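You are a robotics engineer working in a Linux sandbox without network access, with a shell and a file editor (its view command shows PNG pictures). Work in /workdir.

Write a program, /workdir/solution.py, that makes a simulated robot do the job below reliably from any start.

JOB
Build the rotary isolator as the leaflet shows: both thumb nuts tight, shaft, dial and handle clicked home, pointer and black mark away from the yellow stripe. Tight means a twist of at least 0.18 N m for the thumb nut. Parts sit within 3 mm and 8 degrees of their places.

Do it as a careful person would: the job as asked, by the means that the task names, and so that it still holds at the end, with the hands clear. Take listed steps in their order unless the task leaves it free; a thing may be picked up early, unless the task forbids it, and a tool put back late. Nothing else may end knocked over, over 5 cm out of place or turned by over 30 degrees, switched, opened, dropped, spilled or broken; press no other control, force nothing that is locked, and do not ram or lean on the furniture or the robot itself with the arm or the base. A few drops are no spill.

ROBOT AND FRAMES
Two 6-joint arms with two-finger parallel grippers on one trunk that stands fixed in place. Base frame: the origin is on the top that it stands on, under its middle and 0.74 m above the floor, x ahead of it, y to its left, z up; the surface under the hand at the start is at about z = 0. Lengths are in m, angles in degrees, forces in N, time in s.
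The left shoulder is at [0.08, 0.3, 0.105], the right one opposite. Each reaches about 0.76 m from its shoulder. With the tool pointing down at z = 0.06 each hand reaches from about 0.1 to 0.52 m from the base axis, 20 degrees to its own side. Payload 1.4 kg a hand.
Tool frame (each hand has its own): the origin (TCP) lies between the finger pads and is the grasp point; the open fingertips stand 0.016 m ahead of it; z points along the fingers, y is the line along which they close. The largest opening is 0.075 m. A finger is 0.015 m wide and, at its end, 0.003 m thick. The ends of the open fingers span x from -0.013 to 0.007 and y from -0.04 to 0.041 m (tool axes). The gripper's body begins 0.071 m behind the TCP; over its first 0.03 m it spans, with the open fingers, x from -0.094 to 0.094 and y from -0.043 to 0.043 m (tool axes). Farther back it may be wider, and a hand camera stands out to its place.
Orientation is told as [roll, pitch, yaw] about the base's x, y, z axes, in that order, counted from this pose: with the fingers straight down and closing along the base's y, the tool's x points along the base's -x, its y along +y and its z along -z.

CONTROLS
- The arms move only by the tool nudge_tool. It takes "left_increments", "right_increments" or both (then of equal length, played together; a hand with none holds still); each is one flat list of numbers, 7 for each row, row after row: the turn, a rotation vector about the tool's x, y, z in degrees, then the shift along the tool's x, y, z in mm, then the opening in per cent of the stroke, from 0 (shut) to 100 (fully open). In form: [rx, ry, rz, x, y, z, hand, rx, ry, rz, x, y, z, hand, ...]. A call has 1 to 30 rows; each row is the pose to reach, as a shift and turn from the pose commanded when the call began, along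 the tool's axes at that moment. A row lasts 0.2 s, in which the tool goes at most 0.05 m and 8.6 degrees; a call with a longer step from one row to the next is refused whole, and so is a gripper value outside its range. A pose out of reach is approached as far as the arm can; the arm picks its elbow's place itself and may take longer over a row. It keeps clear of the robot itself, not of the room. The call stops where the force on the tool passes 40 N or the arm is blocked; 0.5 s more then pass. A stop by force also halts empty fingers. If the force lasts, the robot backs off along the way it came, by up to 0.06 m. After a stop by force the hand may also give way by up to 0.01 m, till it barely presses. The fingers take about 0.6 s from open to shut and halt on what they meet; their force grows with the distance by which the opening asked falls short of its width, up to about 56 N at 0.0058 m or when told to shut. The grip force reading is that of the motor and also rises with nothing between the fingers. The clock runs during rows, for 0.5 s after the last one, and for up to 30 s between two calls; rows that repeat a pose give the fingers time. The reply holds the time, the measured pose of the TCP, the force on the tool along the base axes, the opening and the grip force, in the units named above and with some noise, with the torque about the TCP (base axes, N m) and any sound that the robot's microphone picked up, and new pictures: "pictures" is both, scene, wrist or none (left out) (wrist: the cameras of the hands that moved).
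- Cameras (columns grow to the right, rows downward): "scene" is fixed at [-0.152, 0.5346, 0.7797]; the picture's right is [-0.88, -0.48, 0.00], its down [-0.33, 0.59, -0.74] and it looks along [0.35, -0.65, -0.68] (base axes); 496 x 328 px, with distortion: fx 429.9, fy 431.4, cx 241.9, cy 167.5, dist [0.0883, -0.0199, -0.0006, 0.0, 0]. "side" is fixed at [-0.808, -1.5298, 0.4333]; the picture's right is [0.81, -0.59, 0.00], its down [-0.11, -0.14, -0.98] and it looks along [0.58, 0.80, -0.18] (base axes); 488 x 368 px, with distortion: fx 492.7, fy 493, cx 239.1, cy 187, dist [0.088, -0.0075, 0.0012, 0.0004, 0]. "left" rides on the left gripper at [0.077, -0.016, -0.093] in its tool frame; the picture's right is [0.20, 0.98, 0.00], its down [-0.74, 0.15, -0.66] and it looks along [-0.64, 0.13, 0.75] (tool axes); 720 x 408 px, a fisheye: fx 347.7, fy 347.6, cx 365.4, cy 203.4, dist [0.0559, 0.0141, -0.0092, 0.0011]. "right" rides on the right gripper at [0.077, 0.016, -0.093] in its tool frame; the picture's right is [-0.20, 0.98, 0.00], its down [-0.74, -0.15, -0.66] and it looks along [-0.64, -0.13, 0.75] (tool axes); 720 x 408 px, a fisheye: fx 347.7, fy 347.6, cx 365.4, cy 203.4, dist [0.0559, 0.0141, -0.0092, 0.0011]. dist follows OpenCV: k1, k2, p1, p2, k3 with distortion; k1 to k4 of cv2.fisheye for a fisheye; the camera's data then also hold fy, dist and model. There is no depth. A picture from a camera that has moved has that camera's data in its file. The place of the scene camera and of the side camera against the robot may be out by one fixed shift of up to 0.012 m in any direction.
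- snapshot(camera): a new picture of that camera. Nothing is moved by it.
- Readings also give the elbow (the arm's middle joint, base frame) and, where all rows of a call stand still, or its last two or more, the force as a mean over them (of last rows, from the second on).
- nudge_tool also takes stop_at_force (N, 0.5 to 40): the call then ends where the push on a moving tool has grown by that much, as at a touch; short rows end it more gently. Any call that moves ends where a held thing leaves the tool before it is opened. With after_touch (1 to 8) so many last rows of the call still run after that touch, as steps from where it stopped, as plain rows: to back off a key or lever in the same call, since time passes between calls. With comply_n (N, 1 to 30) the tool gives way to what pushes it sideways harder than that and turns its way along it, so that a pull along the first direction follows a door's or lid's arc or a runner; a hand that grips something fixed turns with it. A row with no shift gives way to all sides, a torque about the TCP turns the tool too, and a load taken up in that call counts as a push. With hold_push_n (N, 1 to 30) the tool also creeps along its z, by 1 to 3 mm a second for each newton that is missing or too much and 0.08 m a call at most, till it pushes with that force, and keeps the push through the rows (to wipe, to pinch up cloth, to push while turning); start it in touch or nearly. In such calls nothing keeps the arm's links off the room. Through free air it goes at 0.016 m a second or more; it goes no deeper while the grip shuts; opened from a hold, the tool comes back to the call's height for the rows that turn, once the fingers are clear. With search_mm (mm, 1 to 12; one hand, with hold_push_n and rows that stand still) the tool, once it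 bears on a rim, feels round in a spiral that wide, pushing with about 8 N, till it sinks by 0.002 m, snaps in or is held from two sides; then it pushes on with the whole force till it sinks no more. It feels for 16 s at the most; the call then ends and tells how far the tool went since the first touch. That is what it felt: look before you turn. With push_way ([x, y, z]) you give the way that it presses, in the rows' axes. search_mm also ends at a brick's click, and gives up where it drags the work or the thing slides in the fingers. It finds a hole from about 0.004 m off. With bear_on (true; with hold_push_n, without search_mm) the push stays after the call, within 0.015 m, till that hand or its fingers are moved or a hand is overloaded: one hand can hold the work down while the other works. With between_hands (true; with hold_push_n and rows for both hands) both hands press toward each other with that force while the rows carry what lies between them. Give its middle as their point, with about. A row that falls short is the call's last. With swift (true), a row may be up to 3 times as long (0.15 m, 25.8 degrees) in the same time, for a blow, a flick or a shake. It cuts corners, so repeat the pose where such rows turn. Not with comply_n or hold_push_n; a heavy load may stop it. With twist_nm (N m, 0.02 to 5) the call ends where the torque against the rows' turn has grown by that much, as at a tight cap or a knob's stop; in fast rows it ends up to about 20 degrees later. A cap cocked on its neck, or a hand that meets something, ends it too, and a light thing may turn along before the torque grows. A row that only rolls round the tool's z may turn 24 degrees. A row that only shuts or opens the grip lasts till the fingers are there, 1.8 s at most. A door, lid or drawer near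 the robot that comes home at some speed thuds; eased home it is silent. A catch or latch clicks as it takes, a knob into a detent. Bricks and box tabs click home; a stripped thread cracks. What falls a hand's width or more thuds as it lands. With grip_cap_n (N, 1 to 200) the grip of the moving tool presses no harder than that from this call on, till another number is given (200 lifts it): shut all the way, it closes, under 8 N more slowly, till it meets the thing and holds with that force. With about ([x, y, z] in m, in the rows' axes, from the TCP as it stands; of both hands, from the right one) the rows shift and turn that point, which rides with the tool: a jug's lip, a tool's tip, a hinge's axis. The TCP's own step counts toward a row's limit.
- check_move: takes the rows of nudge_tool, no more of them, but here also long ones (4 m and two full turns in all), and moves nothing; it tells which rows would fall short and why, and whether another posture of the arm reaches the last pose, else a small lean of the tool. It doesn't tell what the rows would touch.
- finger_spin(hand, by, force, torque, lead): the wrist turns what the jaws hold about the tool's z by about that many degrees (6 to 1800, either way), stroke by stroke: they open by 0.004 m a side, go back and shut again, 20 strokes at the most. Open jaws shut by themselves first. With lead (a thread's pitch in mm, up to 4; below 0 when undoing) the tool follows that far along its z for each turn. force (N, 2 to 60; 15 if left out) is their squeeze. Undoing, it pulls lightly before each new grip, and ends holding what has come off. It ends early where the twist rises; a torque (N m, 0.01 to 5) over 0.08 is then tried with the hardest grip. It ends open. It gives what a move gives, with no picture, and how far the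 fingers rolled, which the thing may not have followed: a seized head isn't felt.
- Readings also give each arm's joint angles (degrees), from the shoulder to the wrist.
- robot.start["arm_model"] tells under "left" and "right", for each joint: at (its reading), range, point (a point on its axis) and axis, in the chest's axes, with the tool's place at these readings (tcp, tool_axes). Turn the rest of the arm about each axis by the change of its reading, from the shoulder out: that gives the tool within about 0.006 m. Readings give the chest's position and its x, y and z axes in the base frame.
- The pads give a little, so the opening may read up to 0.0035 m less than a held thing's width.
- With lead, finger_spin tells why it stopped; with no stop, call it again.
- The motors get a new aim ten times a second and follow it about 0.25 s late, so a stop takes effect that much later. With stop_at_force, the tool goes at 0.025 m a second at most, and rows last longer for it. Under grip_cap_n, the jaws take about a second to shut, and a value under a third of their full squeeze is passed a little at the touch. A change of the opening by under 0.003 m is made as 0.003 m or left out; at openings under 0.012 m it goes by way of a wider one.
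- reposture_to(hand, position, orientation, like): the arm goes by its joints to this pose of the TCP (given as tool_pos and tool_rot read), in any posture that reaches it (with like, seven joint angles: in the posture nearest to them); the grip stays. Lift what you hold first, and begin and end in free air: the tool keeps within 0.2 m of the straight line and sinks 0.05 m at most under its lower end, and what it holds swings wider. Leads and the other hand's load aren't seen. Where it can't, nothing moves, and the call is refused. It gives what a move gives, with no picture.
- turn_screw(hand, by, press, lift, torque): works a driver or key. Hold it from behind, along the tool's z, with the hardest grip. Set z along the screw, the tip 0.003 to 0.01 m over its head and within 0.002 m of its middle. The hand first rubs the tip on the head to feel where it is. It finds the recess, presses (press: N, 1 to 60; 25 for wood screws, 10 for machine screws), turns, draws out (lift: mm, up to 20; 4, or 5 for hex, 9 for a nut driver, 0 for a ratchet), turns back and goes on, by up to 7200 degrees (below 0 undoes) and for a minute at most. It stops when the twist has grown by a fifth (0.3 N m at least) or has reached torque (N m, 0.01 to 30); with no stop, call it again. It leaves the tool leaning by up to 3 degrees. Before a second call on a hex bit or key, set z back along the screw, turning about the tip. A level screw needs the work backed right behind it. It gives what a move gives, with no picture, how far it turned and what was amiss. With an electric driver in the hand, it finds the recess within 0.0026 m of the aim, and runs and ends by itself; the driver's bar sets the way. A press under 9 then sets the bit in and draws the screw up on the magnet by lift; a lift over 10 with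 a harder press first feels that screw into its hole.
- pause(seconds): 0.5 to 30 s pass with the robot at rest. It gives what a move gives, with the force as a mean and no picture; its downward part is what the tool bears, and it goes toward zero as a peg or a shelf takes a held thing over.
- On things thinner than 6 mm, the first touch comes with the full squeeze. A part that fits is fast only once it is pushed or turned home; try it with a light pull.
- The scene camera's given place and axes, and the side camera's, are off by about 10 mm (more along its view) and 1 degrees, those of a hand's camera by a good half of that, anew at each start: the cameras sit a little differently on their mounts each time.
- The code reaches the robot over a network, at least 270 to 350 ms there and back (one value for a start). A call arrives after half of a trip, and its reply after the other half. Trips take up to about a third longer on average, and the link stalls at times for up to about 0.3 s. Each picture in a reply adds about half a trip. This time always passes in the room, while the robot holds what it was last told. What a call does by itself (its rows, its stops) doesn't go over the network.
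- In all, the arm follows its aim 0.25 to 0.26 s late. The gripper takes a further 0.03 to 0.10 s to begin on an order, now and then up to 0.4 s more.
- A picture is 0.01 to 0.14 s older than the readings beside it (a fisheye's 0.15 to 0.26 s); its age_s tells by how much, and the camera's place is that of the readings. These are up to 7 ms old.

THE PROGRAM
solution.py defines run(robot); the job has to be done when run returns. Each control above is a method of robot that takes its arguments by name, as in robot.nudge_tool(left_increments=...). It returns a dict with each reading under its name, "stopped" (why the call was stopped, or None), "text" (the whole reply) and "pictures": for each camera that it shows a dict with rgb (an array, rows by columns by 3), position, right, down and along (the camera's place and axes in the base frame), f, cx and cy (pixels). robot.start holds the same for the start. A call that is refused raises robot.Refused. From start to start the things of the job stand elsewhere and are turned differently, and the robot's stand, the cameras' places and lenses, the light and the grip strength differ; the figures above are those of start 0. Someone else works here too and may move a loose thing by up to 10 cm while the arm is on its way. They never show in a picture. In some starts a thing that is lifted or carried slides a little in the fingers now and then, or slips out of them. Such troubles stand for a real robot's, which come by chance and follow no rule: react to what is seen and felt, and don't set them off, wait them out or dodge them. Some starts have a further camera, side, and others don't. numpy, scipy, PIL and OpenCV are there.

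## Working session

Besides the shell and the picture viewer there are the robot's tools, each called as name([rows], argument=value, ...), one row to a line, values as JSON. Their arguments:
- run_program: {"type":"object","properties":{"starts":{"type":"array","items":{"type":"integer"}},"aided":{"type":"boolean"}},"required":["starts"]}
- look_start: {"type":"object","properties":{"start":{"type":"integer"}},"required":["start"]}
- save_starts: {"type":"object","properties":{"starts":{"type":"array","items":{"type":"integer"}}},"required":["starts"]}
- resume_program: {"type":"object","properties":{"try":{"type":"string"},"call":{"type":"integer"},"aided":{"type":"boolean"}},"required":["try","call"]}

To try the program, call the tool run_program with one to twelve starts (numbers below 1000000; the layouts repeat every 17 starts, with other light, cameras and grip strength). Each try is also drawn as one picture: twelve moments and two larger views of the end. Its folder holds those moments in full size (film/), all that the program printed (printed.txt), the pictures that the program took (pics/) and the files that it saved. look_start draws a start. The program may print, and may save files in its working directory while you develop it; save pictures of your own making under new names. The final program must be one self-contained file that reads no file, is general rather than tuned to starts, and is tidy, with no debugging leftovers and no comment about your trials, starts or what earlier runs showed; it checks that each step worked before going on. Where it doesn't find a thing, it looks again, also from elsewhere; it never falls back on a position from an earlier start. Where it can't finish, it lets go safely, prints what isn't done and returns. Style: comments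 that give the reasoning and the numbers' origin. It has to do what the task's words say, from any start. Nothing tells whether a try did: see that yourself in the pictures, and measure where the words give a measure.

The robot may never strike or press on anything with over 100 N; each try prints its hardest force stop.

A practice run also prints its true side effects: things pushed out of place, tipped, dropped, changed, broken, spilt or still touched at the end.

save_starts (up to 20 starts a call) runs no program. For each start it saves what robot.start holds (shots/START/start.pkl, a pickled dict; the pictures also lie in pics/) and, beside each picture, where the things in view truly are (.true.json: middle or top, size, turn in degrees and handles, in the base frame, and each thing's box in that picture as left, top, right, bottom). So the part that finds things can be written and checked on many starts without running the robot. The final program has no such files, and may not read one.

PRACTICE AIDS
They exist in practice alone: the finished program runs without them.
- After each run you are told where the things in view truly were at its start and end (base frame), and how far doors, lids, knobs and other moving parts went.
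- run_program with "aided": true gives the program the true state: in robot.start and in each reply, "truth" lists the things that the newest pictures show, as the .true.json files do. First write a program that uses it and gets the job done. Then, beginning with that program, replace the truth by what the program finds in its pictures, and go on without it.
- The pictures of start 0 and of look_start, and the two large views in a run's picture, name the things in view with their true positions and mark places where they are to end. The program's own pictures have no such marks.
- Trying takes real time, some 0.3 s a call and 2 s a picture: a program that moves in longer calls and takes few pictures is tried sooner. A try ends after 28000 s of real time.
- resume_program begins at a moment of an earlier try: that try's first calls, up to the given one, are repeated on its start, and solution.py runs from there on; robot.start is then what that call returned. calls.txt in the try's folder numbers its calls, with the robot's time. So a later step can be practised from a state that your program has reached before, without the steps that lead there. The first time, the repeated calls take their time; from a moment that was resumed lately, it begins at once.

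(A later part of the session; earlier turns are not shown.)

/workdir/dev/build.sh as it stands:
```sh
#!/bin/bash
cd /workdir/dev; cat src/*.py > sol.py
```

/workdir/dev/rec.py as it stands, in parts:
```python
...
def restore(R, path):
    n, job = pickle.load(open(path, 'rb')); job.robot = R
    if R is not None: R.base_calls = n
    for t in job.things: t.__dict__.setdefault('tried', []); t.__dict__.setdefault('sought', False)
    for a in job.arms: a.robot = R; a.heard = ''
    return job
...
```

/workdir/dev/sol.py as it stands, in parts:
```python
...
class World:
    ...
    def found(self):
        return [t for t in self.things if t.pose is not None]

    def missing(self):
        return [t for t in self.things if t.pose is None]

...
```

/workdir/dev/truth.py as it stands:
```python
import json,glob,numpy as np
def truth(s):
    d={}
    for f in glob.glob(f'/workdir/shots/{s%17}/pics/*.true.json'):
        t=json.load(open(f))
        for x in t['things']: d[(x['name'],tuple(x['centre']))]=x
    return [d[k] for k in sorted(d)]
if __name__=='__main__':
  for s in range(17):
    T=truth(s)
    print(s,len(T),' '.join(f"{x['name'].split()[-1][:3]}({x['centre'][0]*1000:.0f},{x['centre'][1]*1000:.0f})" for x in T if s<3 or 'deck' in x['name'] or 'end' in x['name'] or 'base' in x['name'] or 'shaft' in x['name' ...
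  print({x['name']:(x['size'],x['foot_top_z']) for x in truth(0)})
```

```bash
cd /workdir/dev; for r in 025_start1 025_start13 025_start15; do echo == $r; python - <<EOF
import rec
from sol import *
job=rec.restore(None,'/workdir/runs/$r/ck_e.pkl'); print([t.kind for t in job.missing()], [(t.kind[:3],t.seen) for t in job.found()])
EOF
done; grep -E "PIC|new base| base" ../runs/025_start13/dev.txt | head -60; grep -E "PIC|shaft" ../runs/025_start15/dev.txt | head -70; python - <<'EOF'
from truth import *
for s in (13,15): print([(x['name'][-5:],x['centre'],x['yaw']) for x in truth(s) if 'base' in x['name'] or 'shaft' in x['name'] or 'leaf' in x['name']])
EOF
```

```text
== 025_start1
[] [('bas', 8), ('sha', 6), ('bro', 4), ('bla', 2), ('gre', 4), ('end', 5), ('dia', 5), ('han', 4), ('cam', 4), ('cam', 4), ('cam', 5), ('bri', 6), ('bri', 7), ('bri', 5), ('nut', 3), ('nut', 4)]
== 025_start13
['base', 'black deck', 'grey deck'] [('sha', 8), ('bro', 5), ('end', 8), ('dia', 4), ('han', 5), ('cam', 6), ('cam', 5), ('cam', 6), ('bri', 7), ('bri', 5), ('bri', 3), ('nut', 8), ('nut', 4)]
== 025_start15
['shaft'] [('bas', 5), ('bro', 6), ('bla', 5), ('gre', 5), ('end', 4), ('dia', 8), ('han', 4), ('cam', 3), ('cam', 4), ('cam', 4), ('bri', 8), ('bri', 4), ('bri', 7), ('nut', 6), ('nut', 7)]
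PIC 0
PIC 1
PIC 2
  new base       r m=0.77 e=0.62 b=0.87 k=0.96 n=311 r=375 [ 286. -238.    0.]
  new base       r m=0.45 e=0.26 b=0.48 k=0.88 n=127 r=409 [  43. -241.    0.]
PIC 3
  new base       r m=0.74 e=0.58 b=0.92 k=0.88 n=128 r=377 [ 313. -169.    0.]
  new base       r m=0.46 e=0.28 b=0.47 k=0.87 n=183 r=449 [-17.  29.   0.]
  new base       r m=0.41 e=0.29 b=0.47 k=0.59 n=187 r=424 [  55. -250.    0.]
  new base       r m=0.36 e=0.14 b=0.31 k=1.00 n=274 r=475 [427. 134.   0.]
PIC 4
  new base       r m=0.73 e=0.60 b=0.83 k=0.89 n=263 r=428 [ 289. -238.    0.]
  new base       r m=0.39 e=0.33 b=0.54 k=0.31 n=212 r=510 [ 292. -850.    0.]
  new base       r m=0.33 e=0.18 b=0.26 k=0.78 n=262 r=432 [  40. -244.    0.]
PIC 5
  new base       r m=0.37 e=0.27 b=0.56 k=0.36 n=309 r=522 [ 289. -850.    0.]
  new base       r m=0.36 e=0.24 b=0.43 k=0.56 n=228 r=403 [  58. -349.    0.]
PIC 6
  new base       r m=0.74 e=0.61 b=0.80 k=0.99 n=221 r=355 [ 304. -172.    0.]
  new base       r m=0.35 e=0.31 b=0.39 k=0.40 n=286 r=400 [ 598. -400.    0.]
PIC 7
  new base       r m=0.41 e=0.24 b=0.61 k=0.53 n=254 r=318 [-23.   8.   0.]
  new base       r m=0.47 e=0.33 b=0.49 k=0.81 n=130 r=435 [ 61. 254.   0.]
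PIC 8
  new base       r m=0.80 e=0.69 b=0.86 k=0.98 n=145 r=387 [ 301. -235.    0.]
PIC 9
  new base       r m=0.74 e=0.59 b=0.84 k=0.97 n=274 r=312 [ 301. -181.    0.]
  new base       r m=0.44 e=0.30 b=0.45 k=0.77 n=252 r=491 [-38.  23.   0.]
PIC 10
  new base       r m=0.24 e=0.23 b=0.39 k=0.06 n=236 r=427 [ 250. -760.    0.]
PIC 11
PIC 12
  new base       r m=0.73 e=0.54 b=0.91 k=0.95 n=285 r=295 [ 304. -223.    0.]
PIC 13
  new base       r m=0.47 e=0.36 b=0.61 k=0.54 n=193 r=412 [ 286. -802.    0.]
  new base       r m=0.42 e=0.22 b=0.42 k=0.92 n=187 r=354 [  55. -349.    0.]
PIC 14
  new base       r m=0.46 e=0.28 b=0.43 k=0.96 n=224 r=390 [-35.  20.   0.]
  new base       r m=0.38 e=0.28 b=0.43 k=0.58 n=245 r=373 [  58. -262.    0.]
  new base       r m=0.40 e=0.23 b=0.41 k=0.81 n=164 r=423 [415. 155.   0.]
PIC 15
  new base       r m=0.72 e=0.57 b=0.79 k=0.97 n=250 r=320 [ 301. -229.    0.]
PIC 16
  new base       r m=0.68 e=0.64 b=0.74 k=0.69 n=205 r=384 [ 310. -217.    0.]
  new base       r m=0.33 e=0.18 b=0.32 k=0.75 n=232 r=402 [  64. -346.    0.]
PIC 17
  new base       l m=0.69 e=0.57 b=0.74 k=0.95 n=259 r=490 [ 292. -232.    0.]
PIC 18
  new base       l m=0.77 e=0.65 b=0.84 k=0.96 n=300 r=418 [ 301. -181.    0.]
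  new base       l m=0.36 e=0.25 b=0.42 k=0.54 n=296 r=373 [ 55. 263.   0.]
PIC 0
PIC 1
PIC 2
  new shaft      r m=0.72 e=0.67 b=0.84 k=0.67 n=166 r=412 [ 481. -304.    0.]
PIC 3
PIC 4
  shaft          r m=0.54 e=0.41 b=0.72 k=0.58 n=227 r=516 7.3 1.0
  new shaft      r m=0.60 e=0.34 b=0.94 k=0.75 n=217 r=396 [136. 134.   0.]
  new shaft      r m=0.60 e=0.31 b=0.97 k=0.77 n=230 r=419 [163. 134.   0.]
  new shaft      r m=0.60 e=0.31 b=0.96 k=0.77 n=227 r=421 [163. 203.   0.]
  new shaft      r m=0.60 e=0.32 b=0.95 k=0.76 n=230 r=418 [136. 206.   0.]
  new shaft      r m=0.61 e=0.41 b=0.88 k=0.70 n=227 r=512 [ 478. -298.    0.]
PIC 5
  new shaft      r m=0.70 e=0.56 b=0.91 k=0.73 n=227 r=371 [ 259. -574.    0.]
  new shaft      r m=0.33 e=0.23 b=0.46 k=0.37 n=167 r=352 [ 292. -337.    0.]
  new shaft      r m=0.49 e=0.20 b=0.85 k=0.68 n=210 r=458 [ -44. -361.    0.]
  new shaft      r m=0.35 e=0.09 b=0.67 k=0.53 n=226 r=401 [  79. -574.    0.]
  new shaft      r m=0.38 e=0.09 b=0.74 k=0.59 n=226 r=377 [ 193. -574.    0.]
  new shaft      r m=0.40 e=0.09 b=0.76 k=0.61 n=229 r=416 [  52. -574.    0.]
PIC 6
  new shaft      r m=0.77 e=0.65 b=0.97 k=0.78 n=225 r=346 [376. -13.   0.]
  new shaft      r m=0.43 e=0.29 b=0.62 k=0.50 n=206 r=454 [16. 11.  0.]
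  new shaft      r m=0.61 e=0.38 b=0.93 k=0.74 n=229 r=406 [475.  29.   0.]
  new shaft      r m=0.59 e=0.35 b=0.90 k=0.72 n=229 r=383 [475. -16.   0.]
  new shaft      r m=0.62 e=0.39 b=0.93 k=0.74 n=226 r=415 [478.  83.   0.]
  new shaft      r m=0.29 e=0.24 b=0.38 k=0.30 n=229 r=410 [  43. -211.    0.]
PIC 7
  new shaft      r m=0.64 e=0.51 b=0.84 k=0.67 n=198 r=330 [ 484. -292.    0.]
  new shaft      r m=0.51 e=0.17 b=0.93 k=0.74 n=159 r=525 [ 757. -355.    0.]
  new shaft      r m=0.58 e=0.34 b=0.89 k=0.71 n=143 r=525 [ 754. -391.    0.]
  new shaft      r m=0.38 e=0.27 b=0.54 k=0.43 n=229 r=410 [  46. -382.    0.]
PIC 8
  new shaft      l m=0.62 e=0.48 b=0.82 k=0.65 n=186 r=497 [-50. 479.   0.]
  new shaft      l m=0.50 e=0.28 b=0.77 k=0.62 n=189 r=483 [ 10. 533.   0.]
  new shaft      l m=0.59 e=0.32 b=0.93 k=0.74 n=81 r=490 [-53. 356.   0.]
  new shaft      l m=0.35 e=0.30 b=0.43 k=0.34 n=229 r=393 [220. 536.   0.]
PIC 9
  new shaft      l m=0.59 e=0.30 b=0.95 k=0.76 n=229 r=380 [ 85. 269.   0.]
  new shaft      l m=0.55 e=0.31 b=0.86 k=0.69 n=212 r=407 [ 76. 224.   0.]
  new shaft      l m=0.56 e=0.22 b=0.98 k=0.78 n=229 r=437 [535. 539.   0.]
  new shaft      l m=0.53 e=0.16 b=0.98 k=0.79 n=228 r=387 [481. 539.   0.]
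PIC 10
  new shaft      l m=0.63 e=0.36 b=0.98 k=0.79 n=147 r=376 [ 88. 269.   0.]
  new shaft      l m=0.55 e=0.20 b=0.98 k=0.78 n=142 r=404 [454. 539.   0.]
  new shaft      l m=0.49 e=0.26 b=0.77 k=0.62 n=146 r=357 [ 88. 386.   0.]
  new shaft      l m=0.55 e=0.20 b=0.97 k=0.78 n=229 r=538 [637. 539.   0.]
PIC 11
  new shaft      l m=0.51 e=0.18 b=0.91 k=0.73 n=229 r=352 [-56. 419.   0.]
  new shaft      l m=0.35 e=0.33 b=0.39 k=0.31 n=179 r=390 [313. 371.   0.]
  new shaft      l m=0.59 e=0.30 b=0.96 k=0.77 n=106 r=411 [-11. 242.   0.]
PIC 12
  new shaft      l m=0.50 e=0.37 b=0.69 k=0.55 n=227 r=479 [ 13. -13.   0.]
  new shaft      l m=0.48 e=0.37 b=0.64 k=0.51 n=228 r=480 [ 13. -43.   0.]
  new shaft      l m=0.59 e=0.50 b=0.73 k=0.59 n=179 r=472 [-8. 17.  0.]
  new shaft      l m=0.32 e=0.33 b=0.34 k=0.27 n=37 r=344 [ 76. 218.   0.]
  new shaft      l m=0.42 e=0.38 b=0.51 k=0.41 n=81 r=364 [ 43. 230.   0.]
  new shaft      l m=0.45 e=0.23 b=0.72 k=0.57 n=165 r=468 [-44.  98.   0.]
PIC 13
  new shaft      l m=0.50 e=0.20 b=0.86 k=0.68 n=149 r=352 [ 82. 269.   0.]
  new shaft      l m=0.55 e=0.29 b=0.88 k=0.70 n=114 r=357 [ 76. 245.   0.]
  new shaft      l m=0.55 e=0.37 b=0.80 k=0.64 n=230 r=421 [-62. 488.   0.]
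  new shaft      l m=0.53 e=0.22 b=0.90 k=0.72 n=229 r=377 [ 43. 227.   0.]
  new shaft      l m=0.51 e=0.30 b=0.78 k=0.62 n=226 r=418 [-20. 533.   0.]
PIC 14
  new shaft      r m=0.21 e=0.12 b=0.32 k=0.26 n=108 r=342 [  64. -391.    0.]
PIC 15
  new shaft      r m=0.61 e=0.45 b=0.83 k=0.66 n=176 r=507 [ -47. -193.    0.]
  new shaft      r m=0.48 e=0.25 b=0.78 k=0.62 n=197 r=402 [  46. -376.    0.]
  new shaft      r m=0.36 e=0.28 b=0.48 k=0.38 n=229 r=405 [  43. -238.    0.]
PIC 16
[(' base', [0.295, -0.2, 0.042], -90.0), ('shaft', [0.276, -0.088, 0.047], -83.0)]
[('aflet', [0.562, -0.101, 0.133], -91.0), ('shaft', [0.374, -0.016, 0.047], -86.0)]
```

```bash
cd /workdir/dev; python snap.py 025_start13 2,6,9,12 0,0,720,408 1.0; cp ../v/a.png ../v/b.png;  python snap.py 025_start15 2,5,6,7 0,0,720,408 1.0; python - <<'EOF'
import cv2, numpy as np
cv2.imwrite('/workdir/v/a.png', np.vstack([cv2.imread('/workdir/v/b.png'), cv2.imread('/workdir/v/a.png')]))
EOF
grep -E "new (black|grey) deck .* m=0.[6-9]" ../runs/025_start13/dev.txt
```

```text
19
21
  new black deck r m=0.61 e=0.58 b=0.68 k=0.56 n=448 r=471 [424. 137.   0.]
  new grey deck  r m=0.70 e=0.62 b=0.88 k=0.64 n=461 r=416 [265. 110.   0.]
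  new black deck r m=0.73 e=0.70 b=0.77 k=0.77 n=238 r=494 [421. 161.   0.]
  new grey deck  r m=0.72 e=0.64 b=0.88 k=0.70 n=201 r=379 [238. 131.   0.]
  new black deck r m=0.62 e=0.49 b=0.82 k=0.66 n=240 r=389 [ 292. -220.    0.]
  new grey deck  r m=0.60 e=0.59 b=0.84 k=0.26 n=114 r=465 [643.  32.   0.]
  new grey deck  r m=0.62 e=0.57 b=0.73 k=0.59 n=96 r=504 [ -53. -370.    0.]
  new grey deck  r m=0.63 e=0.44 b=0.90 k=0.72 n=171 r=351 [ 223. -748.    0.]
  new black deck r m=0.66 e=0.61 b=0.78 k=0.59 n=261 r=426 [412. 152.   0.]
  new grey deck  r m=0.72 e=0.63 b=0.87 k=0.72 n=476 r=357 [256. 110.   0.]
  new grey deck  l m=0.76 e=0.65 b=0.96 k=0.75 n=392 r=291 [241. 122.   0.]
  new black deck l m=0.68 e=0.68 b=0.75 k=0.60 n=147 r=396 [409. 113.   0.]
  new grey deck  l m=0.71 e=0.62 b=0.89 k=0.70 n=453 r=307 [265. 107.   0.]
```

View /workdir/v/a.png

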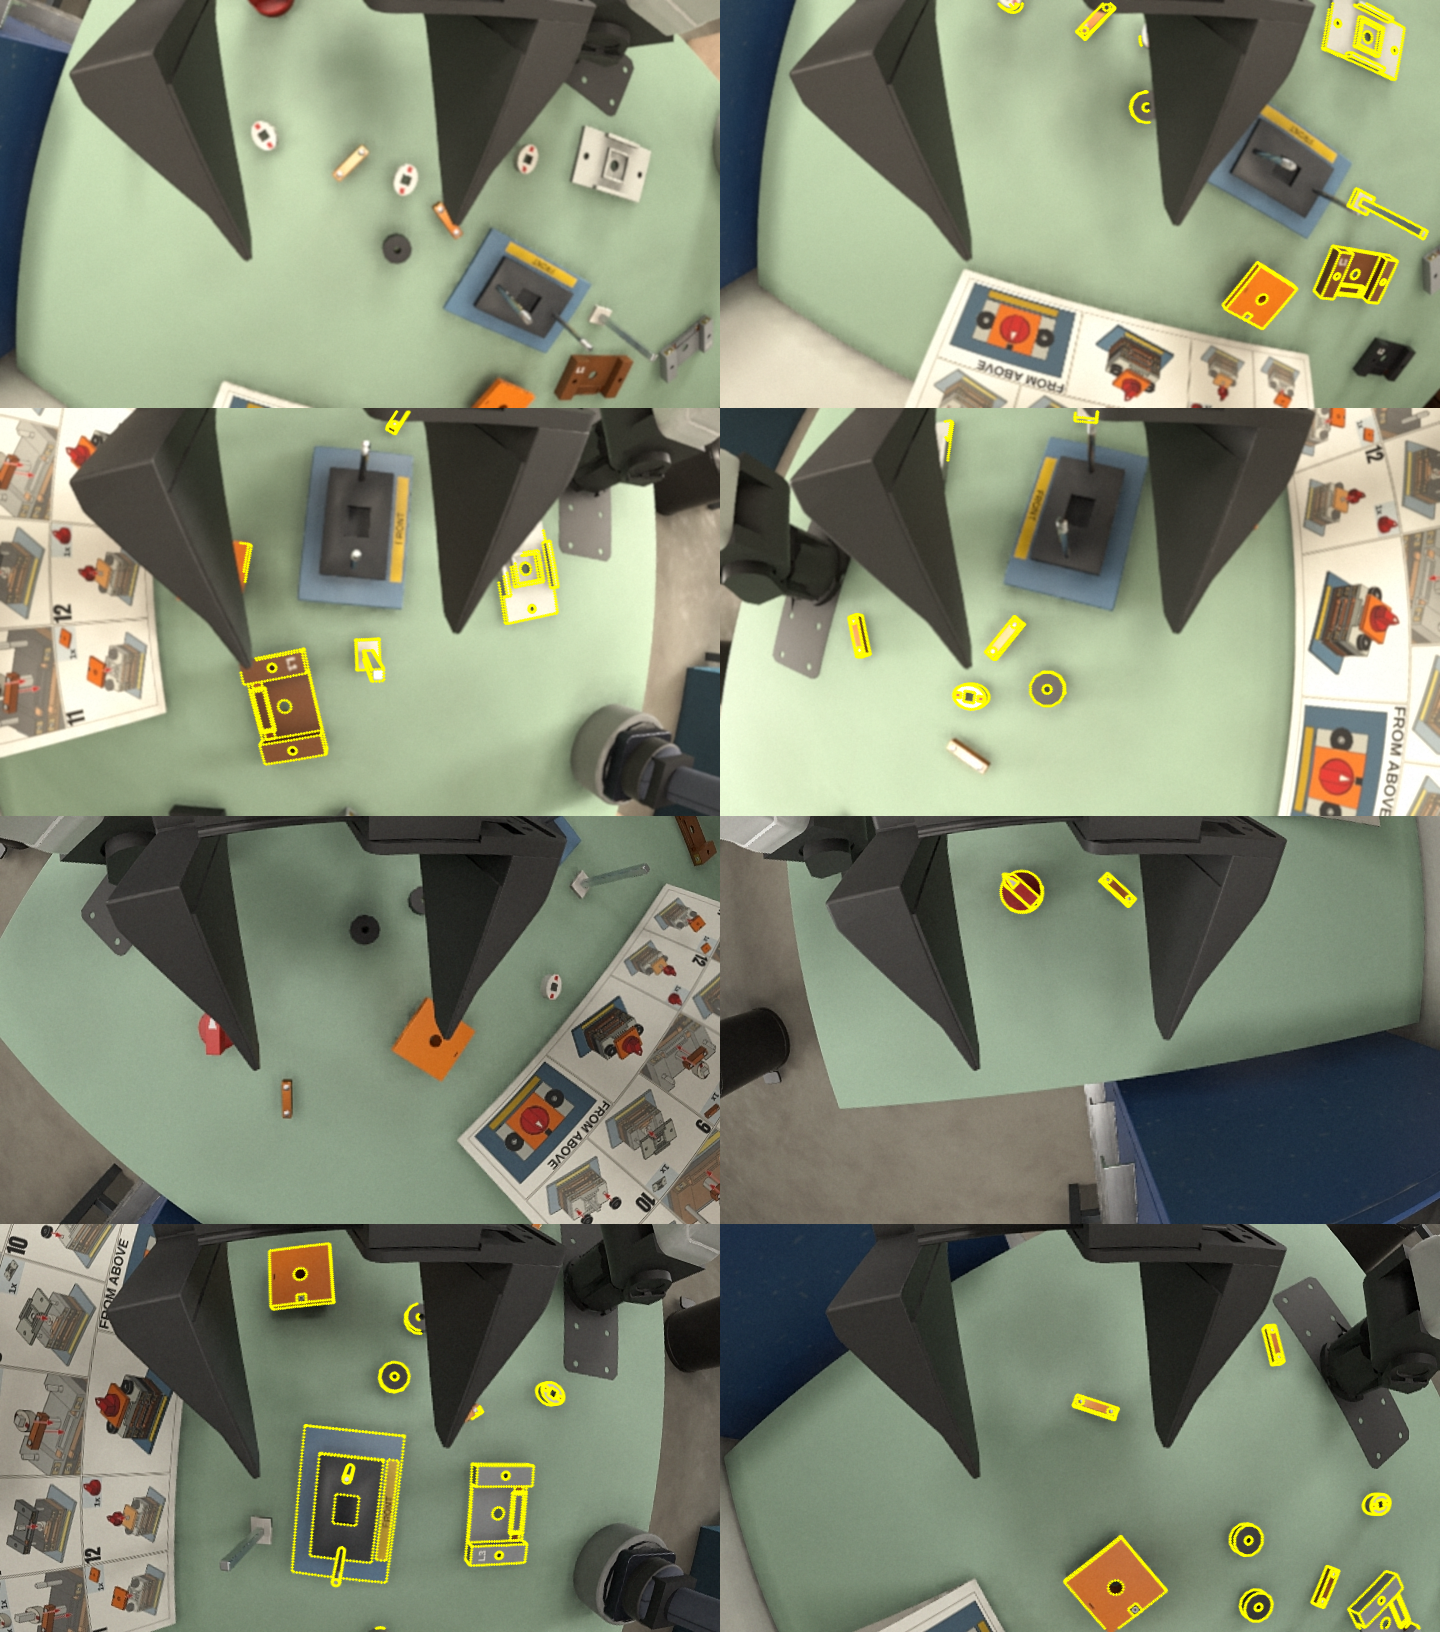

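```bash
cd /workdir; echo '{"until":0}' > dev/cfg.json; bash dev/build.sh; (for i in $(seq 1 40); do free -m | awk '/Mem/{printf "%s ", $3}'; sleep 20; done > /tmp/mem.txt 2>&1 &) 
```

```text
(no output)
```

run_program(starts=[17,18,20,21,22,23,24,25,26,27,28,29])

```text
start 17: the program ran to its end; ended at 63 s after 14 calls; force stops 0; side effects: none; picture: runs/027_start17/film.png
truly, at the start (base frame, m): contact deck middle [0.058, -0.145, 0.008], turned -56.0 degrees; contact bridge middle [0.332, -0.11, 0.005], turned -144.0 degrees; switch cam middle [0.177, -0.389, 0.006], turned 169.0 degrees; contact deck middle [0.284, 0.037, 0.008], turned -104.0 degrees; contact bridge middle [0.356, -0.478, 0.005], turned 43.0 degrees; switch cam middle [0.239, -0.56, 0.006], turned -120.0 degrees; contact deck middle [0.216, 0.161, 0.008], turned -133.0 degrees; contact bridge middle [0.418, -0.435, 0.005], turned -26.0 degrees; switch cam middle [0.132, -0.459, 0.006], turned -84.0 degrees; end plate middle [0.144, 0.011, 0.007], turned 80.0 degrees; square shaft middle [0.213, -0.038, 0.047], turned -88.0 degrees; thumb nut middle [0.341, -0.171, 0.007], turned 25.0 degrees; thumb nut middle [0.346, -0.223, 0.007], turned 20.0 degrees; dial plate middle [0.255, -0.352, 0.012], turned 87.0 degrees; switch handle middle [0.273, -0.506, 0.015], turned 162.0 degrees; isolator base middle [0.245, -0.2, 0.042], turned -90.0 degrees
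truly, at the end (base frame, m): contact deck middle [0.058, -0.145, 0.008], turned -56.0 degrees; contact bridge middle [0.332, -0.11, 0.005], turned -144.0 degrees; switch cam middle [0.177, -0.389, 0.006], turned 169.0 degrees; contact deck middle [0.284, 0.037, 0.008], turned -104.0 degrees; contact bridge middle [0.356, -0.478, 0.005], turned 43.0 degrees; switch cam middle [0.239, -0.56, 0.006], turned -120.0 degrees; contact deck middle [0.216, 0.161, 0.008], turned -133.0 degrees; contact bridge middle [0.418, -0.435, 0.005], turned -26.0 degrees; switch cam middle [0.132, -0.459, 0.006], turned -84.0 degrees; end plate middle [0.144, 0.011, 0.007], turned 80.0 degrees; square shaft middle [0.213, -0.038, 0.047], turned -88.0 degrees; thumb nut middle [0.341, -0.171, 0.007], turned 25.0 degrees; thumb nut middle [0.346, -0.223, 0.007], turned 20.0 degrees; dial plate middle [0.255, -0.352, 0.012], turned 87.0 degrees; switch handle middle [0.273, -0.506, 0.015], turned 162.0 degrees; leaflet middle [0.524, -0.113, 0.133], turned -88.0 degrees
done 0 cpu 19 wall 114 MB 249

start 18: the program ran to its end; ended at 134 s after 37 calls; force stops 0; side effects: none; picture: runs/027_start18/film.png
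truly, at the start (base frame, m): contact deck middle [0.194, 0.112, 0.008], turned -102.0 degrees; contact bridge middle [0.158, -0.168, 0.005], turned -44.0 degrees; switch cam middle [0.169, -0.092, 0.006], turned -11.0 degrees; contact deck middle [-0.006, -0.199, 0.008], turned 61.0 degrees; contact bridge middle [0.349, -0.411, 0.005], turned -92.0 degrees; switch cam middle [0.358, -0.302, 0.006], turned -78.0 degrees; contact deck middle [0.075, 0.069, 0.008], turned -65.0 degrees; contact bridge middle [0.246, -0.303, 0.005], turned -87.0 degrees; switch cam middle [0.479, -0.467, 0.006], turned -140.0 degrees; end plate middle [0.23, -0.034, 0.007], turned -15.0 degrees; square shaft middle [0.185, -0.245, 0.047], turned -10.0 degrees; thumb nut middle [0.534, -0.313, 0.007], turned 93.0 degrees; thumb nut middle [0.584, -0.367, 0.007], turned -135.0 degrees; dial plate middle [0.439, -0.259, 0.012], turned -12.0 degrees; switch handle middle [0.445, -0.593, 0.015], turned -141.0 degrees; isolator base middle [0.315, -0.18, 0.042], turned -45.0 degrees
truly, at the end (base frame, m): contact deck middle [0.194, 0.112, 0.008], turned -102.0 degrees; contact bridge middle [0.158, -0.168, 0.005], turned -44.0 degrees; switch cam middle [0.169, -0.092, 0.006], turned -11.0 degrees; contact deck middle [-0.006, -0.199, 0.008], turned 61.0 degrees; contact bridge middle [0.349, -0.411, 0.005], turned -92.0 degrees; switch cam middle [0.358, -0.302, 0.006], turned -78.0 degrees; contact deck middle [0.075, 0.069, 0.008], turned -65.0 degrees; contact bridge middle [0.246, -0.303, 0.005], turned -87.0 degrees; switch cam middle [0.479, -0.467, 0.006], turned -140.0 degrees; end plate middle [0.23, -0.034, 0.007], turned -15.0 degrees; square shaft middle [0.185,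 -0.245, 0.047], turned -10.0 degrees; thumb nut middle [0.534, -0.313, 0.007], turned 93.0 degrees; thumb nut middle [0.584, -0.367, 0.007], turned -135.0 degrees; dial plate middle [0.439, -0.259, 0.012], turned -12.0 degrees; switch handle middle [0.445, -0.593, 0.015], turned -141.0 degrees; isolator base middle [0.315, -0.18, 0.042], turned -45.0 degrees
missing ['black deck'] False
done 0 cpu 31 wall 204 MB 250

start 20: the program ran to its end; ended at 78 s after 20 calls; force stops 0; side effects: none; picture: runs/027_start20/film.png
truly, at the start (base frame, m): contact deck middle [0.252, 0.109, 0.008], turned 168.0 degrees; contact bridge middle [0.267, -0.383, 0.005], turned 16.0 degrees; switch cam middle [0.388, -0.121, 0.006], turned -89.0 degrees; contact deck middle [0.447, 0.103, 0.008], turned 4.0 degrees; contact bridge middle [0.138, -0.369, 0.005], turned -13.0 degrees; switch cam middle [0.241, -0.496, 0.006], turned 90.0 degrees; contact deck middle [0.359, -0.037, 0.008], turned -74.0 degrees; contact bridge middle [0.361, -0.554, 0.005], turned -39.0 degrees; switch cam middle [0.313, -0.554, 0.006], turned -150.0 degrees; end plate middle [0.075, -0.128, 0.007], turned -77.0 degrees; square shaft middle [0.184, -0.198, 0.047], turned -66.0 degrees; thumb nut middle [0.382, -0.278, 0.007], turned -2.0 degrees; thumb nut middle [0.347, -0.636, 0.007], turned 129.0 degrees; dial plate middle [0.185, -0.569, 0.012], turned 7.0 degrees; switch handle middle [0.314, -0.494, 0.015], turned 8.0 degrees; isolator base middle [0.295, -0.2, 0.042], turned -90.0 degrees
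truly, at the end (base frame, m): contact deck middle [0.252, 0.109, 0.008], turned 168.0 degrees; contact bridge middle [0.267, -0.383, 0.005], turned 16.0 degrees; switch cam middle [0.388, -0.121, 0.006], turned -89.0 degrees; contact deck middle [0.447, 0.103, 0.008], turned 4.0 degrees; contact bridge middle [0.138, -0.369, 0.005], turned -13.0 degrees; switch cam middle [0.241, -0.496, 0.006], turned 90.0 degrees; contact deck middle [0.359, -0.037, 0.008], turned -74.0 degrees; contact bridge middle [0.361, -0.554, 0.005], turned -39.0 degrees; switch cam middle [0.313, -0.554, 0.006], turned -150.0 degrees; end plate middle [0.075, -0.128, 0.007], turned -77.0 degrees; square shaft middle [0.184, -0.198, 0.047], turned -66.0 degrees; thumb nut middle [0.382, -0.278, 0.007], turned -2.0 degrees; thumb nut middle [0.347, -0.636, 0.007], turned 129.0 degrees; dial plate middle [0.185, -0.569, 0.012], turned 7.0 degrees; switch handle middle [0.314, -0.494, 0.015], turned 8.0 degrees; isolator base middle [0.295, -0.2, 0.042], turned -90.0 degrees
done 0 cpu 17 wall 125 MB 237

start 21: the program ran to its end; ended at 79 s after 19 calls; force stops 0; side effects: none; picture: runs/027_start21/film.png
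truly, at the start (base frame, m): contact deck middle [0.149, -0.038, 0.008], turned -141.0 degrees; contact bridge middle [0.121, -0.393, 0.005], turned -1.0 degrees; switch cam middle [0.43, -0.431, 0.006], turned -167.0 degrees; contact deck middle [0.344, 0.195, 0.008], turned -132.0 degrees; contact bridge middle [0.242, -0.48, 0.005], turned 31.0 degrees; switch cam middle [0.28, -0.589, 0.006], turned 100.0 degrees; contact deck middle [0.131, 0.085, 0.008], turned -8.0 degrees; contact bridge middle [0.424, -0.125, 0.005], turned 38.0 degrees; switch cam middle [0.145, -0.171, 0.006], turned 62.0 degrees; end plate middle [0.313, 0.072, 0.007], turned 85.0 degrees; square shaft middle [0.33, -0.025, 0.047], turned -71.0 degrees; thumb nut middle [0.413, -0.288, 0.007], turned 68.0 degrees; thumb nut middle [0.229, -0.365, 0.007], turned 178.0 degrees; dial plate middle [0.157, -0.291, 0.012], turned -117.0 degrees; switch handle middle [0.354, -0.474, 0.015], turned -157.0 degrees; leaflet middle [0.578, -0.18, 0.133], turned -90.0 degrees
truly, at the end (base frame, m): contact deck middle [0.149, -0.038, 0.008], turned -141.0 degrees; contact bridge middle [0.121, -0.393, 0.005], turned -1.0 degrees; switch cam middle [0.43, -0.431, 0.006], turned -167.0 degrees; contact deck middle [0.344, 0.195, 0.008], turned -132.0 degrees; contact bridge middle [0.242, -0.48, 0.005], turned 31.0 degrees; switch cam middle [0.28, -0.589, 0.006], turned 100.0 degrees; contact deck middle [0.131, 0.085, 0.008], turned -8.0 degrees; contact bridge middle [0.424, -0.125, 0.005], turned 38.0 degrees; switch cam middle [0.145, -0.171, 0.006], turned 62.0 degrees; end plate middle [0.313, 0.072, 0.007], turned 85.0 degrees; square shaft middle [0.33, -0.025, 0.047], turned -71.0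 degrees; thumb nut middle [0.413, -0.288, 0.007], turned 68.0 degrees; thumb nut middle [0.229, -0.365, 0.007], turned 178.0 degrees; dial plate middle [0.157, -0.291, 0.012], turned -117.0 degrees; switch handle middle [0.354, -0.474, 0.015], turned -157.0 degrees; leaflet middle [0.578, -0.18, 0.133], turned -90.0 degrees
done 0 cpu 23 wall 133 MB 266

start 22: the program ran to its end; ended at 154 s after 32 calls; force stops 0; side effects: none; picture: runs/027_start22/film.png
truly, at the start (base frame, m): contact deck middle [0.15, -0.089, 0.008], turned 151.0 degrees; contact bridge middle [0.143, -0.006, 0.005], turned 143.0 degrees; switch cam middle [0.351, -0.289, 0.006], turned 178.0 degrees; contact deck middle [0.374, 0.076, 0.008], turned -75.0 degrees; contact bridge middle [0.235, -0.436, 0.005], turned 67.0 degrees; switch cam middle [0.27, -0.337, 0.006], turned -112.0 degrees; contact deck middle [0.401, 0.294, 0.008], turned 133.0 degrees; contact bridge middle [0.17, -0.299, 0.005], turned 45.0 degrees; switch cam middle [0.436, -0.185, 0.006], turned -119.0 degrees; end plate middle [0.27, 0.194, 0.007], turned 173.0 degrees; square shaft middle [0.332, -0.01, 0.047], turned -62.0 degrees; thumb nut middle [0.408, -0.399, 0.007], turned -84.0 degrees; thumb nut middle [0.39, -0.493, 0.007], turned 71.0 degrees; dial plate middle [0.276, -0.274, 0.012], turned -104.0 degrees; switch handle middle [0.205, -0.531, 0.015], turned 13.0 degrees; isolator base middle [0.295, -0.15, 0.042], turned -90.0 degrees
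truly, at the end (base frame, m): contact deck middle [0.15, -0.089, 0.008], turned 151.0 degrees; contact bridge middle [0.143, -0.006, 0.005], turned 143.0 degrees; switch cam middle [0.351, -0.289, 0.006], turned 178.0 degrees; contact deck middle [0.374, 0.076, 0.008], turned -75.0 degrees; contact bridge middle [0.235, -0.436, 0.005], turned 67.0 degrees; switch cam middle [0.27, -0.337, 0.006], turned -112.0 degrees; contact deck middle [0.401, 0.294, 0.008], turned 133.0 degrees; contact bridge middle [0.17, -0.299, 0.005], turned 45.0 degrees; switch cam middle [0.436, -0.185, 0.006], turned -119.0 degrees; end plate middle [0.27, 0.194, 0.007], turned 173.0 degrees; square shaft middle [0.332, -0.01, 0.047], turned -62.0 degrees; thumb nut middle [0.408, -0.399, 0.007], turned -84.0 degrees; thumb nut middle [0.39, -0.493, 0.007], turned 71.0 degrees; dial plate middle [0.276, -0.274, 0.012], turned -104.0 degrees; switch handle middle [0.205, -0.531, 0.015], turned 13.0 degrees; isolator base middle [0.295, -0.15, 0.042], turned -90.0 degrees
missing ['base', 'nut'] False
done 0 cpu 48 wall 245 MB 235

start 23: the program ran to its end; ended at 71 s after 16 calls; force stops 0; side effects: none; picture: runs/027_start23/film.png
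truly, at the start (base frame, m): contact deck middle [0.17, -0.049, 0.008], turned 17.0 degrees; contact bridge middle [0.359, -0.495, 0.005], turned -152.0 degrees; switch cam middle [0.327, -0.345, 0.006], turned 53.0 degrees; contact deck middle [0.325, 0.041, 0.008], turned 4.0 degrees; contact bridge middle [0.249, -0.406, 0.005], turned -77.0 degrees; switch cam middle [0.377, -0.307, 0.006], turned -57.0 degrees; contact deck middle [0.288, 0.223, 0.008], turned 46.0 degrees; contact bridge middle [0.394, -0.261, 0.005], turned 150.0 degrees; switch cam middle [0.193, -0.348, 0.006], turned -136.0 degrees; end plate middle [0.157, 0.103, 0.007], turned -162.0 degrees; square shaft middle [0.306, -0.038, 0.047], turned -123.0 degrees; thumb nut middle [0.165, -0.42, 0.007], turned 23.0 degrees; thumb nut middle [0.384, -0.194, 0.007], turned -82.0 degrees; dial plate middle [0.148, -0.207, 0.012], turned 132.0 degrees; switch handle middle [0.14, -0.494, 0.015], turned -40.0 degrees; leaflet middle [0.567, -0.254, 0.133], turned -86.0 degrees
truly, at the end (base frame, m): contact deck middle [0.17, -0.049, 0.008], turned 17.0 degrees; contact bridge middle [0.359, -0.495, 0.005], turned -152.0 degrees; switch cam middle [0.327, -0.345, 0.006], turned 53.0 degrees; contact deck middle [0.325, 0.041, 0.008], turned 4.0 degrees; contact bridge middle [0.249, -0.406, 0.005], turned -77.0 degrees; switch cam middle [0.377, -0.307, 0.006], turned -57.0 degrees; contact deck middle [0.288, 0.223, 0.008], turned 46.0 degrees; contact bridge middle [0.394, -0.261, 0.005], turned 150.0 degrees; switch cam middle [0.193, -0.348, 0.006], turned -136.0 degrees; end plate middle [0.157, 0.103, 0.007], turned -162.0 degrees; square shaft middle [0.306, -0.038, 0.047], turned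 -123.0 degrees; thumb nut middle [0.165, -0.42, 0.007], turned 23.0 degrees; thumb nut middle [0.384, -0.194, 0.007], turned -82.0 degrees; dial plate middle [0.148, -0.207, 0.012], turned 132.0 degrees; switch handle middle [0.14, -0.494, 0.015], turned -40.0 degrees; leaflet middle [0.567, -0.254, 0.133], turned -86.0 degrees
done 0 cpu 24 wall 120 MB 244

start 24: the program ran to its end; ended at 79 s after 18 calls; force stops 0; side effects: none; picture: runs/027_start24/film.png
truly, at the start (base frame, m): contact deck middle [0.527, 0.104, 0.008], turned 105.0 degrees; contact bridge middle [0.211, -0.32, 0.005], turned -127.0 degrees; switch cam middle [0.188, 0.0, 0.006], turned 91.0 degrees; contact deck middle [0.388, 0.139, 0.008], turned -75.0 degrees; contact bridge middle [0.286, -0.261, 0.005], turned 107.0 degrees; switch cam middle [0.34, -0.566, 0.006], turned -112.0 degrees; contact deck middle [0.232, 0.194, 0.008], turned -117.0 degrees; contact bridge middle [0.148, -0.492, 0.005], turned 71.0 degrees; switch cam middle [0.2, -0.178, 0.006], turned -55.0 degrees; end plate middle [0.387, 0.017, 0.007], turned -49.0 degrees; square shaft middle [0.243, -0.041, 0.047], turned -63.0 degrees; thumb nut middle [0.342, -0.494, 0.007], turned -170.0 degrees; thumb nut middle [0.357, -0.403, 0.007], turned 139.0 degrees; dial plate middle [0.165, -0.082, 0.012], turned -125.0 degrees; switch handle middle [0.226, -0.42, 0.015], turned -74.0 degrees; leaflet middle [0.585, -0.227, 0.133], turned -99.0 degrees
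truly, at the end (base frame, m): contact deck middle [0.527, 0.104, 0.008], turned 105.0 degrees; contact bridge middle [0.211, -0.32, 0.005], turned -127.0 degrees; switch cam middle [0.188, 0.0, 0.006], turned 91.0 degrees; contact deck middle [0.388, 0.139, 0.008], turned -75.0 degrees; contact bridge middle [0.286, -0.261, 0.005], turned 107.0 degrees; switch cam middle [0.34, -0.566, 0.006], turned -112.0 degrees; contact deck middle [0.232, 0.194, 0.008], turned -117.0 degrees; contact bridge middle [0.148, -0.492, 0.005], turned 71.0 degrees; switch cam middle [0.2, -0.178, 0.006], turned -55.0 degrees; end plate middle [0.387, 0.017, 0.007], turned -49.0 degrees; square shaft middle [0.243, -0.041, 0.047], turned -63.0 degrees; thumb nut middle [0.342, -0.494, 0.007], turned -170.0 degrees; thumb nut middle [0.357, -0.403, 0.007], turned 139.0 degrees; dial plate middle [0.165, -0.082, 0.012], turned -125.0 degrees; switch handle middle [0.226, -0.42, 0.015], turned -74.0 degrees; leaflet middle [0.585, -0.227, 0.133], turned -99.0 degrees
done 0 cpu 18 wall 134 MB 230

start 25: the program ran to its end; ended at 85 s after 21 calls; force stops 0; side effects: none; picture: runs/027_start25/film.png
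truly, at the start (base frame, m): contact deck middle [0.175, 0.112, 0.008], turned -40.0 degrees; contact bridge middle [0.136, -0.456, 0.005], turned 64.0 degrees; switch cam middle [0.232, -0.48, 0.006], turned -7.0 degrees; contact deck middle [0.344, 0.061, 0.008], turned -32.0 degrees; contact bridge middle [0.413, -0.357, 0.005], turned 131.0 degrees; switch cam middle [0.202, -0.202, 0.006], turned -48.0 degrees; contact deck middle [0.309, 0.207, 0.008], turned 92.0 degrees; contact bridge middle [0.233, -0.28, 0.005], turned 18.0 degrees; switch cam middle [0.142, -0.214, 0.006], turned 173.0 degrees; end plate middle [0.12, -0.035, 0.007], turned -138.0 degrees; square shaft middle [0.249, 0.002, 0.047], turned -93.0 degrees; thumb nut middle [0.223, -0.531, 0.007], turned 78.0 degrees; thumb nut middle [0.411, -0.121, 0.007], turned 45.0 degrees; dial plate middle [0.263, -0.343, 0.012], turned 84.0 degrees; switch handle middle [0.395, -0.432, 0.015], turned 86.0 degrees; isolator base middle [0.295, -0.15, 0.042], turned -90.0 degrees
truly, at the end (base frame, m): contact deck middle [0.175, 0.112, 0.008], turned -40.0 degrees; contact bridge middle [0.136, -0.456, 0.005], turned 64.0 degrees; switch cam middle [0.232, -0.48, 0.006], turned -7.0 degrees; contact deck middle [0.344, 0.061, 0.008], turned -32.0 degrees; contact bridge middle [0.413, -0.357, 0.005], turned 131.0 degrees; switch cam middle [0.202, -0.202, 0.006], turned -48.0 degrees; contact deck middle [0.309, 0.207, 0.008], turned 92.0 degrees; contact bridge middle [0.233, -0.28, 0.005], turned 18.0 degrees; switch cam middle [0.142, -0.214, 0.006], turned 173.0 degrees; end plate middle [0.12, -0.035, 0.007], turned -138.0 degrees; square shaft middle [0.249, 0.002, 0.047], turned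 -93.0 degrees; thumb nut middle [0.223, -0.531, 0.007], turned 78.0 degrees; thumb nut middle [0.411, -0.121, 0.007], turned 45.0 degrees; dial plate middle [0.263, -0.343, 0.012], turned 84.0 degrees; switch handle middle [0.395, -0.432, 0.015], turned 86.0 degrees; isolator base middle [0.295, -0.15, 0.042], turned -90.0 degrees
done 0 cpu 17 wall 133 MB 256

start 26: the program ran to its end; ended at 100 s after 24 calls; force stops 0; side effects: none; picture: runs/027_start26/film.png
truly, at the start (base frame, m): contact deck middle [0.378, -0.006, 0.008], turned 10.0 degrees; contact bridge middle [0.399, -0.145, 0.005], turned 129.0 degrees; switch cam middle [0.411, -0.376, 0.006], turned 174.0 degrees; contact deck middle [0.17, -0.11, 0.008], turned -134.0 degrees; contact bridge middle [0.399, -0.309, 0.005], turned 66.0 degrees; switch cam middle [0.263, -0.406, 0.006], turned -73.0 degrees; contact deck middle [0.143, 0.059, 0.008], turned 89.0 degrees; contact bridge middle [0.242, -0.355, 0.005], turned -106.0 degrees; switch cam middle [0.349, -0.441, 0.006], turned -99.0 degrees; end plate middle [0.302, 0.209, 0.007], turned 140.0 degrees; square shaft middle [0.277, -0.025, 0.047], turned -114.0 degrees; thumb nut middle [0.335, -0.332, 0.007], turned -24.0 degrees; thumb nut middle [0.306, -0.554, 0.007], turned -122.0 degrees; dial plate middle [0.186, -0.422, 0.012], turned 101.0 degrees; switch handle middle [0.151, -0.281, 0.015], turned -119.0 degrees; isolator base middle [0.295, -0.15, 0.042], turned -90.0 degrees
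truly, at the end (base frame, m): contact deck middle [0.378, -0.006, 0.008], turned 10.0 degrees; contact bridge middle [0.399, -0.145, 0.005], turned 129.0 degrees; switch cam middle [0.411, -0.376, 0.006], turned 174.0 degrees; contact deck middle [0.17, -0.11, 0.008], turned -134.0 degrees; contact bridge middle [0.399, -0.309, 0.005], turned 66.0 degrees; switch cam middle [0.263, -0.406, 0.006], turned -73.0 degrees; contact deck middle [0.143, 0.059, 0.008], turned 89.0 degrees; contact bridge middle [0.242, -0.355, 0.005], turned -106.0 degrees; switch cam middle [0.349, -0.441, 0.006], turned -99.0 degrees; end plate middle [0.302, 0.209, 0.007], turned 140.0 degrees; square shaft middle [0.277, -0.025, 0.047], turned -114.0 degrees; thumb nut middle [0.335, -0.332, 0.007], turned -24.0 degrees; thumb nut middle [0.306, -0.554, 0.007], turned -122.0 degrees; dial plate middle [0.186, -0.422, 0.012], turned 101.0 degrees; switch handle middle [0.151, -0.281, 0.015], turned -119.0 degrees; leaflet middle [0.588, -0.182, 0.133], turned -97.0 degrees
done 0 cpu 28 wall 170 MB 251

start 27: the program ran to its end; ended at 100 s after 29 calls; force stops 0; side effects: none; picture: runs/027_start27/film.png
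truly, at the start (base frame, m): contact deck middle [0.042, 0.156, 0.008], turned 161.0 degrees; contact bridge middle [0.211, -0.403, 0.005], turned 53.0 degrees; switch cam middle [0.184, 0.013, 0.006], turned 94.0 degrees; contact deck middle [0.103, -0.097, 0.008], turned -4.0 degrees; contact bridge middle [0.025, -0.501, 0.005], turned -116.0 degrees; switch cam middle [0.397, -0.194, 0.006], turned 88.0 degrees; contact deck middle [0.317, 0.008, 0.008], turned -52.0 degrees; contact bridge middle [0.327, -0.442, 0.005], turned 144.0 degrees; switch cam middle [0.209, -0.342, 0.006], turned 98.0 degrees; end plate middle [0.373, 0.123, 0.007], turned -157.0 degrees; square shaft middle [0.326, -0.118, 0.047], turned -77.0 degrees; thumb nut middle [0.144, -0.229, 0.007], turned -54.0 degrees; thumb nut middle [0.319, -0.328, 0.007], turned 153.0 degrees; dial plate middle [0.236, -0.273, 0.012], turned 74.0 degrees; switch handle middle [0.13, -0.375, 0.015], turned 80.0 degrees; leaflet middle [0.532, -0.154, 0.133], turned -93.0 degrees
truly, at the end (base frame, m): contact deck middle [0.042, 0.156, 0.008], turned 161.0 degrees; contact bridge middle [0.211, -0.403, 0.005], turned 53.0 degrees; switch cam middle [0.184, 0.013, 0.006], turned 94.0 degrees; contact deck middle [0.103, -0.097, 0.008], turned -4.0 degrees; contact bridge middle [0.025, -0.501, 0.005], turned -116.0 degrees; switch cam middle [0.397, -0.194, 0.006], turned 88.0 degrees; contact deck middle [0.317, 0.008, 0.008], turned -52.0 degrees; contact bridge middle [0.327, -0.442, 0.005], turned 144.0 degrees; switch cam middle [0.209, -0.342, 0.006], turned 98.0 degrees; end plate middle [0.373, 0.123, 0.007], turned -157.0 degrees; square shaft middle [0.326, -0.118, 0.047], turned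 -77.0 degrees; thumb nut middle [0.144, -0.229, 0.007], turned -54.0 degrees; thumb nut middle [0.319, -0.328, 0.007], turned 153.0 degrees; dial plate middle [0.236, -0.273, 0.012], turned 74.0 degrees; switch handle middle [0.13, -0.375, 0.015], turned 80.0 degrees; leaflet middle [0.532, -0.154, 0.133], turned -93.0 degrees
done 0 cpu 22 wall 167 MB 249

start 28: the program ran to its end; ended at 86 s after 22 calls; force stops 0; side effects: none; picture: runs/027_start28/film.png
truly, at the start (base frame, m): contact deck middle [0.159, -0.047, 0.008], turned 29.0 degrees; contact bridge middle [0.349, -0.307, 0.005], turned 81.0 degrees; switch cam middle [0.136, -0.505, 0.006], turned -77.0 degrees; contact deck middle [0.113, 0.09, 0.008], turned 167.0 degrees; contact bridge middle [0.073, -0.171, 0.005], turned -80.0 degrees; switch cam middle [0.395, -0.145, 0.006], turned -80.0 degrees; contact deck middle [0.261, 0.245, 0.008], turned 37.0 degrees; contact bridge middle [0.397, -0.227, 0.005], turned -76.0 degrees; switch cam middle [0.316, -0.02, 0.006], turned 118.0 degrees; end plate middle [0.391, 0.148, 0.007], turned -13.0 degrees; square shaft middle [0.362, -0.046, 0.047], turned -104.0 degrees; thumb nut middle [0.328, -0.509, 0.007], turned 3.0 degrees; thumb nut middle [0.385, -0.316, 0.007], turned 180.0 degrees; dial plate middle [0.182, -0.353, 0.012], turned -8.0 degrees; switch handle middle [0.256, -0.346, 0.015], turned -140.0 degrees; leaflet middle [0.561, -0.16, 0.133], turned -90.0 degrees
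truly, at the end (base frame, m): contact deck middle [0.159, -0.047, 0.008], turned 29.0 degrees; contact bridge middle [0.349, -0.307, 0.005], turned 81.0 degrees; switch cam middle [0.136, -0.505, 0.006], turned -77.0 degrees; contact deck middle [0.113, 0.09, 0.008], turned 167.0 degrees; contact bridge middle [0.073, -0.171, 0.005], turned -80.0 degrees; switch cam middle [0.395, -0.145, 0.006], turned -80.0 degrees; contact deck middle [0.261, 0.245, 0.008], turned 37.0 degrees; contact bridge middle [0.397, -0.227, 0.005], turned -76.0 degrees; switch cam middle [0.316, -0.02, 0.006], turned 118.0 degrees; end plate middle [0.391, 0.148, 0.007], turned -13.0 degrees; square shaft middle [0.362, -0.046, 0.047], turned -104.0 degrees; thumb nut middle [0.328, -0.509, 0.007], turned 3.0 degrees; thumb nut middle [0.385, -0.316, 0.007], turned 180.0 degrees; dial plate middle [0.182, -0.353, 0.012], turned -8.0 degrees; switch handle middle [0.256, -0.346, 0.015], turned -140.0 degrees; leaflet middle [0.561, -0.16, 0.133], turned -90.0 degrees
done 0 cpu 19 wall 139 MB 226

start 29: the simulator could not run this start; take another
```

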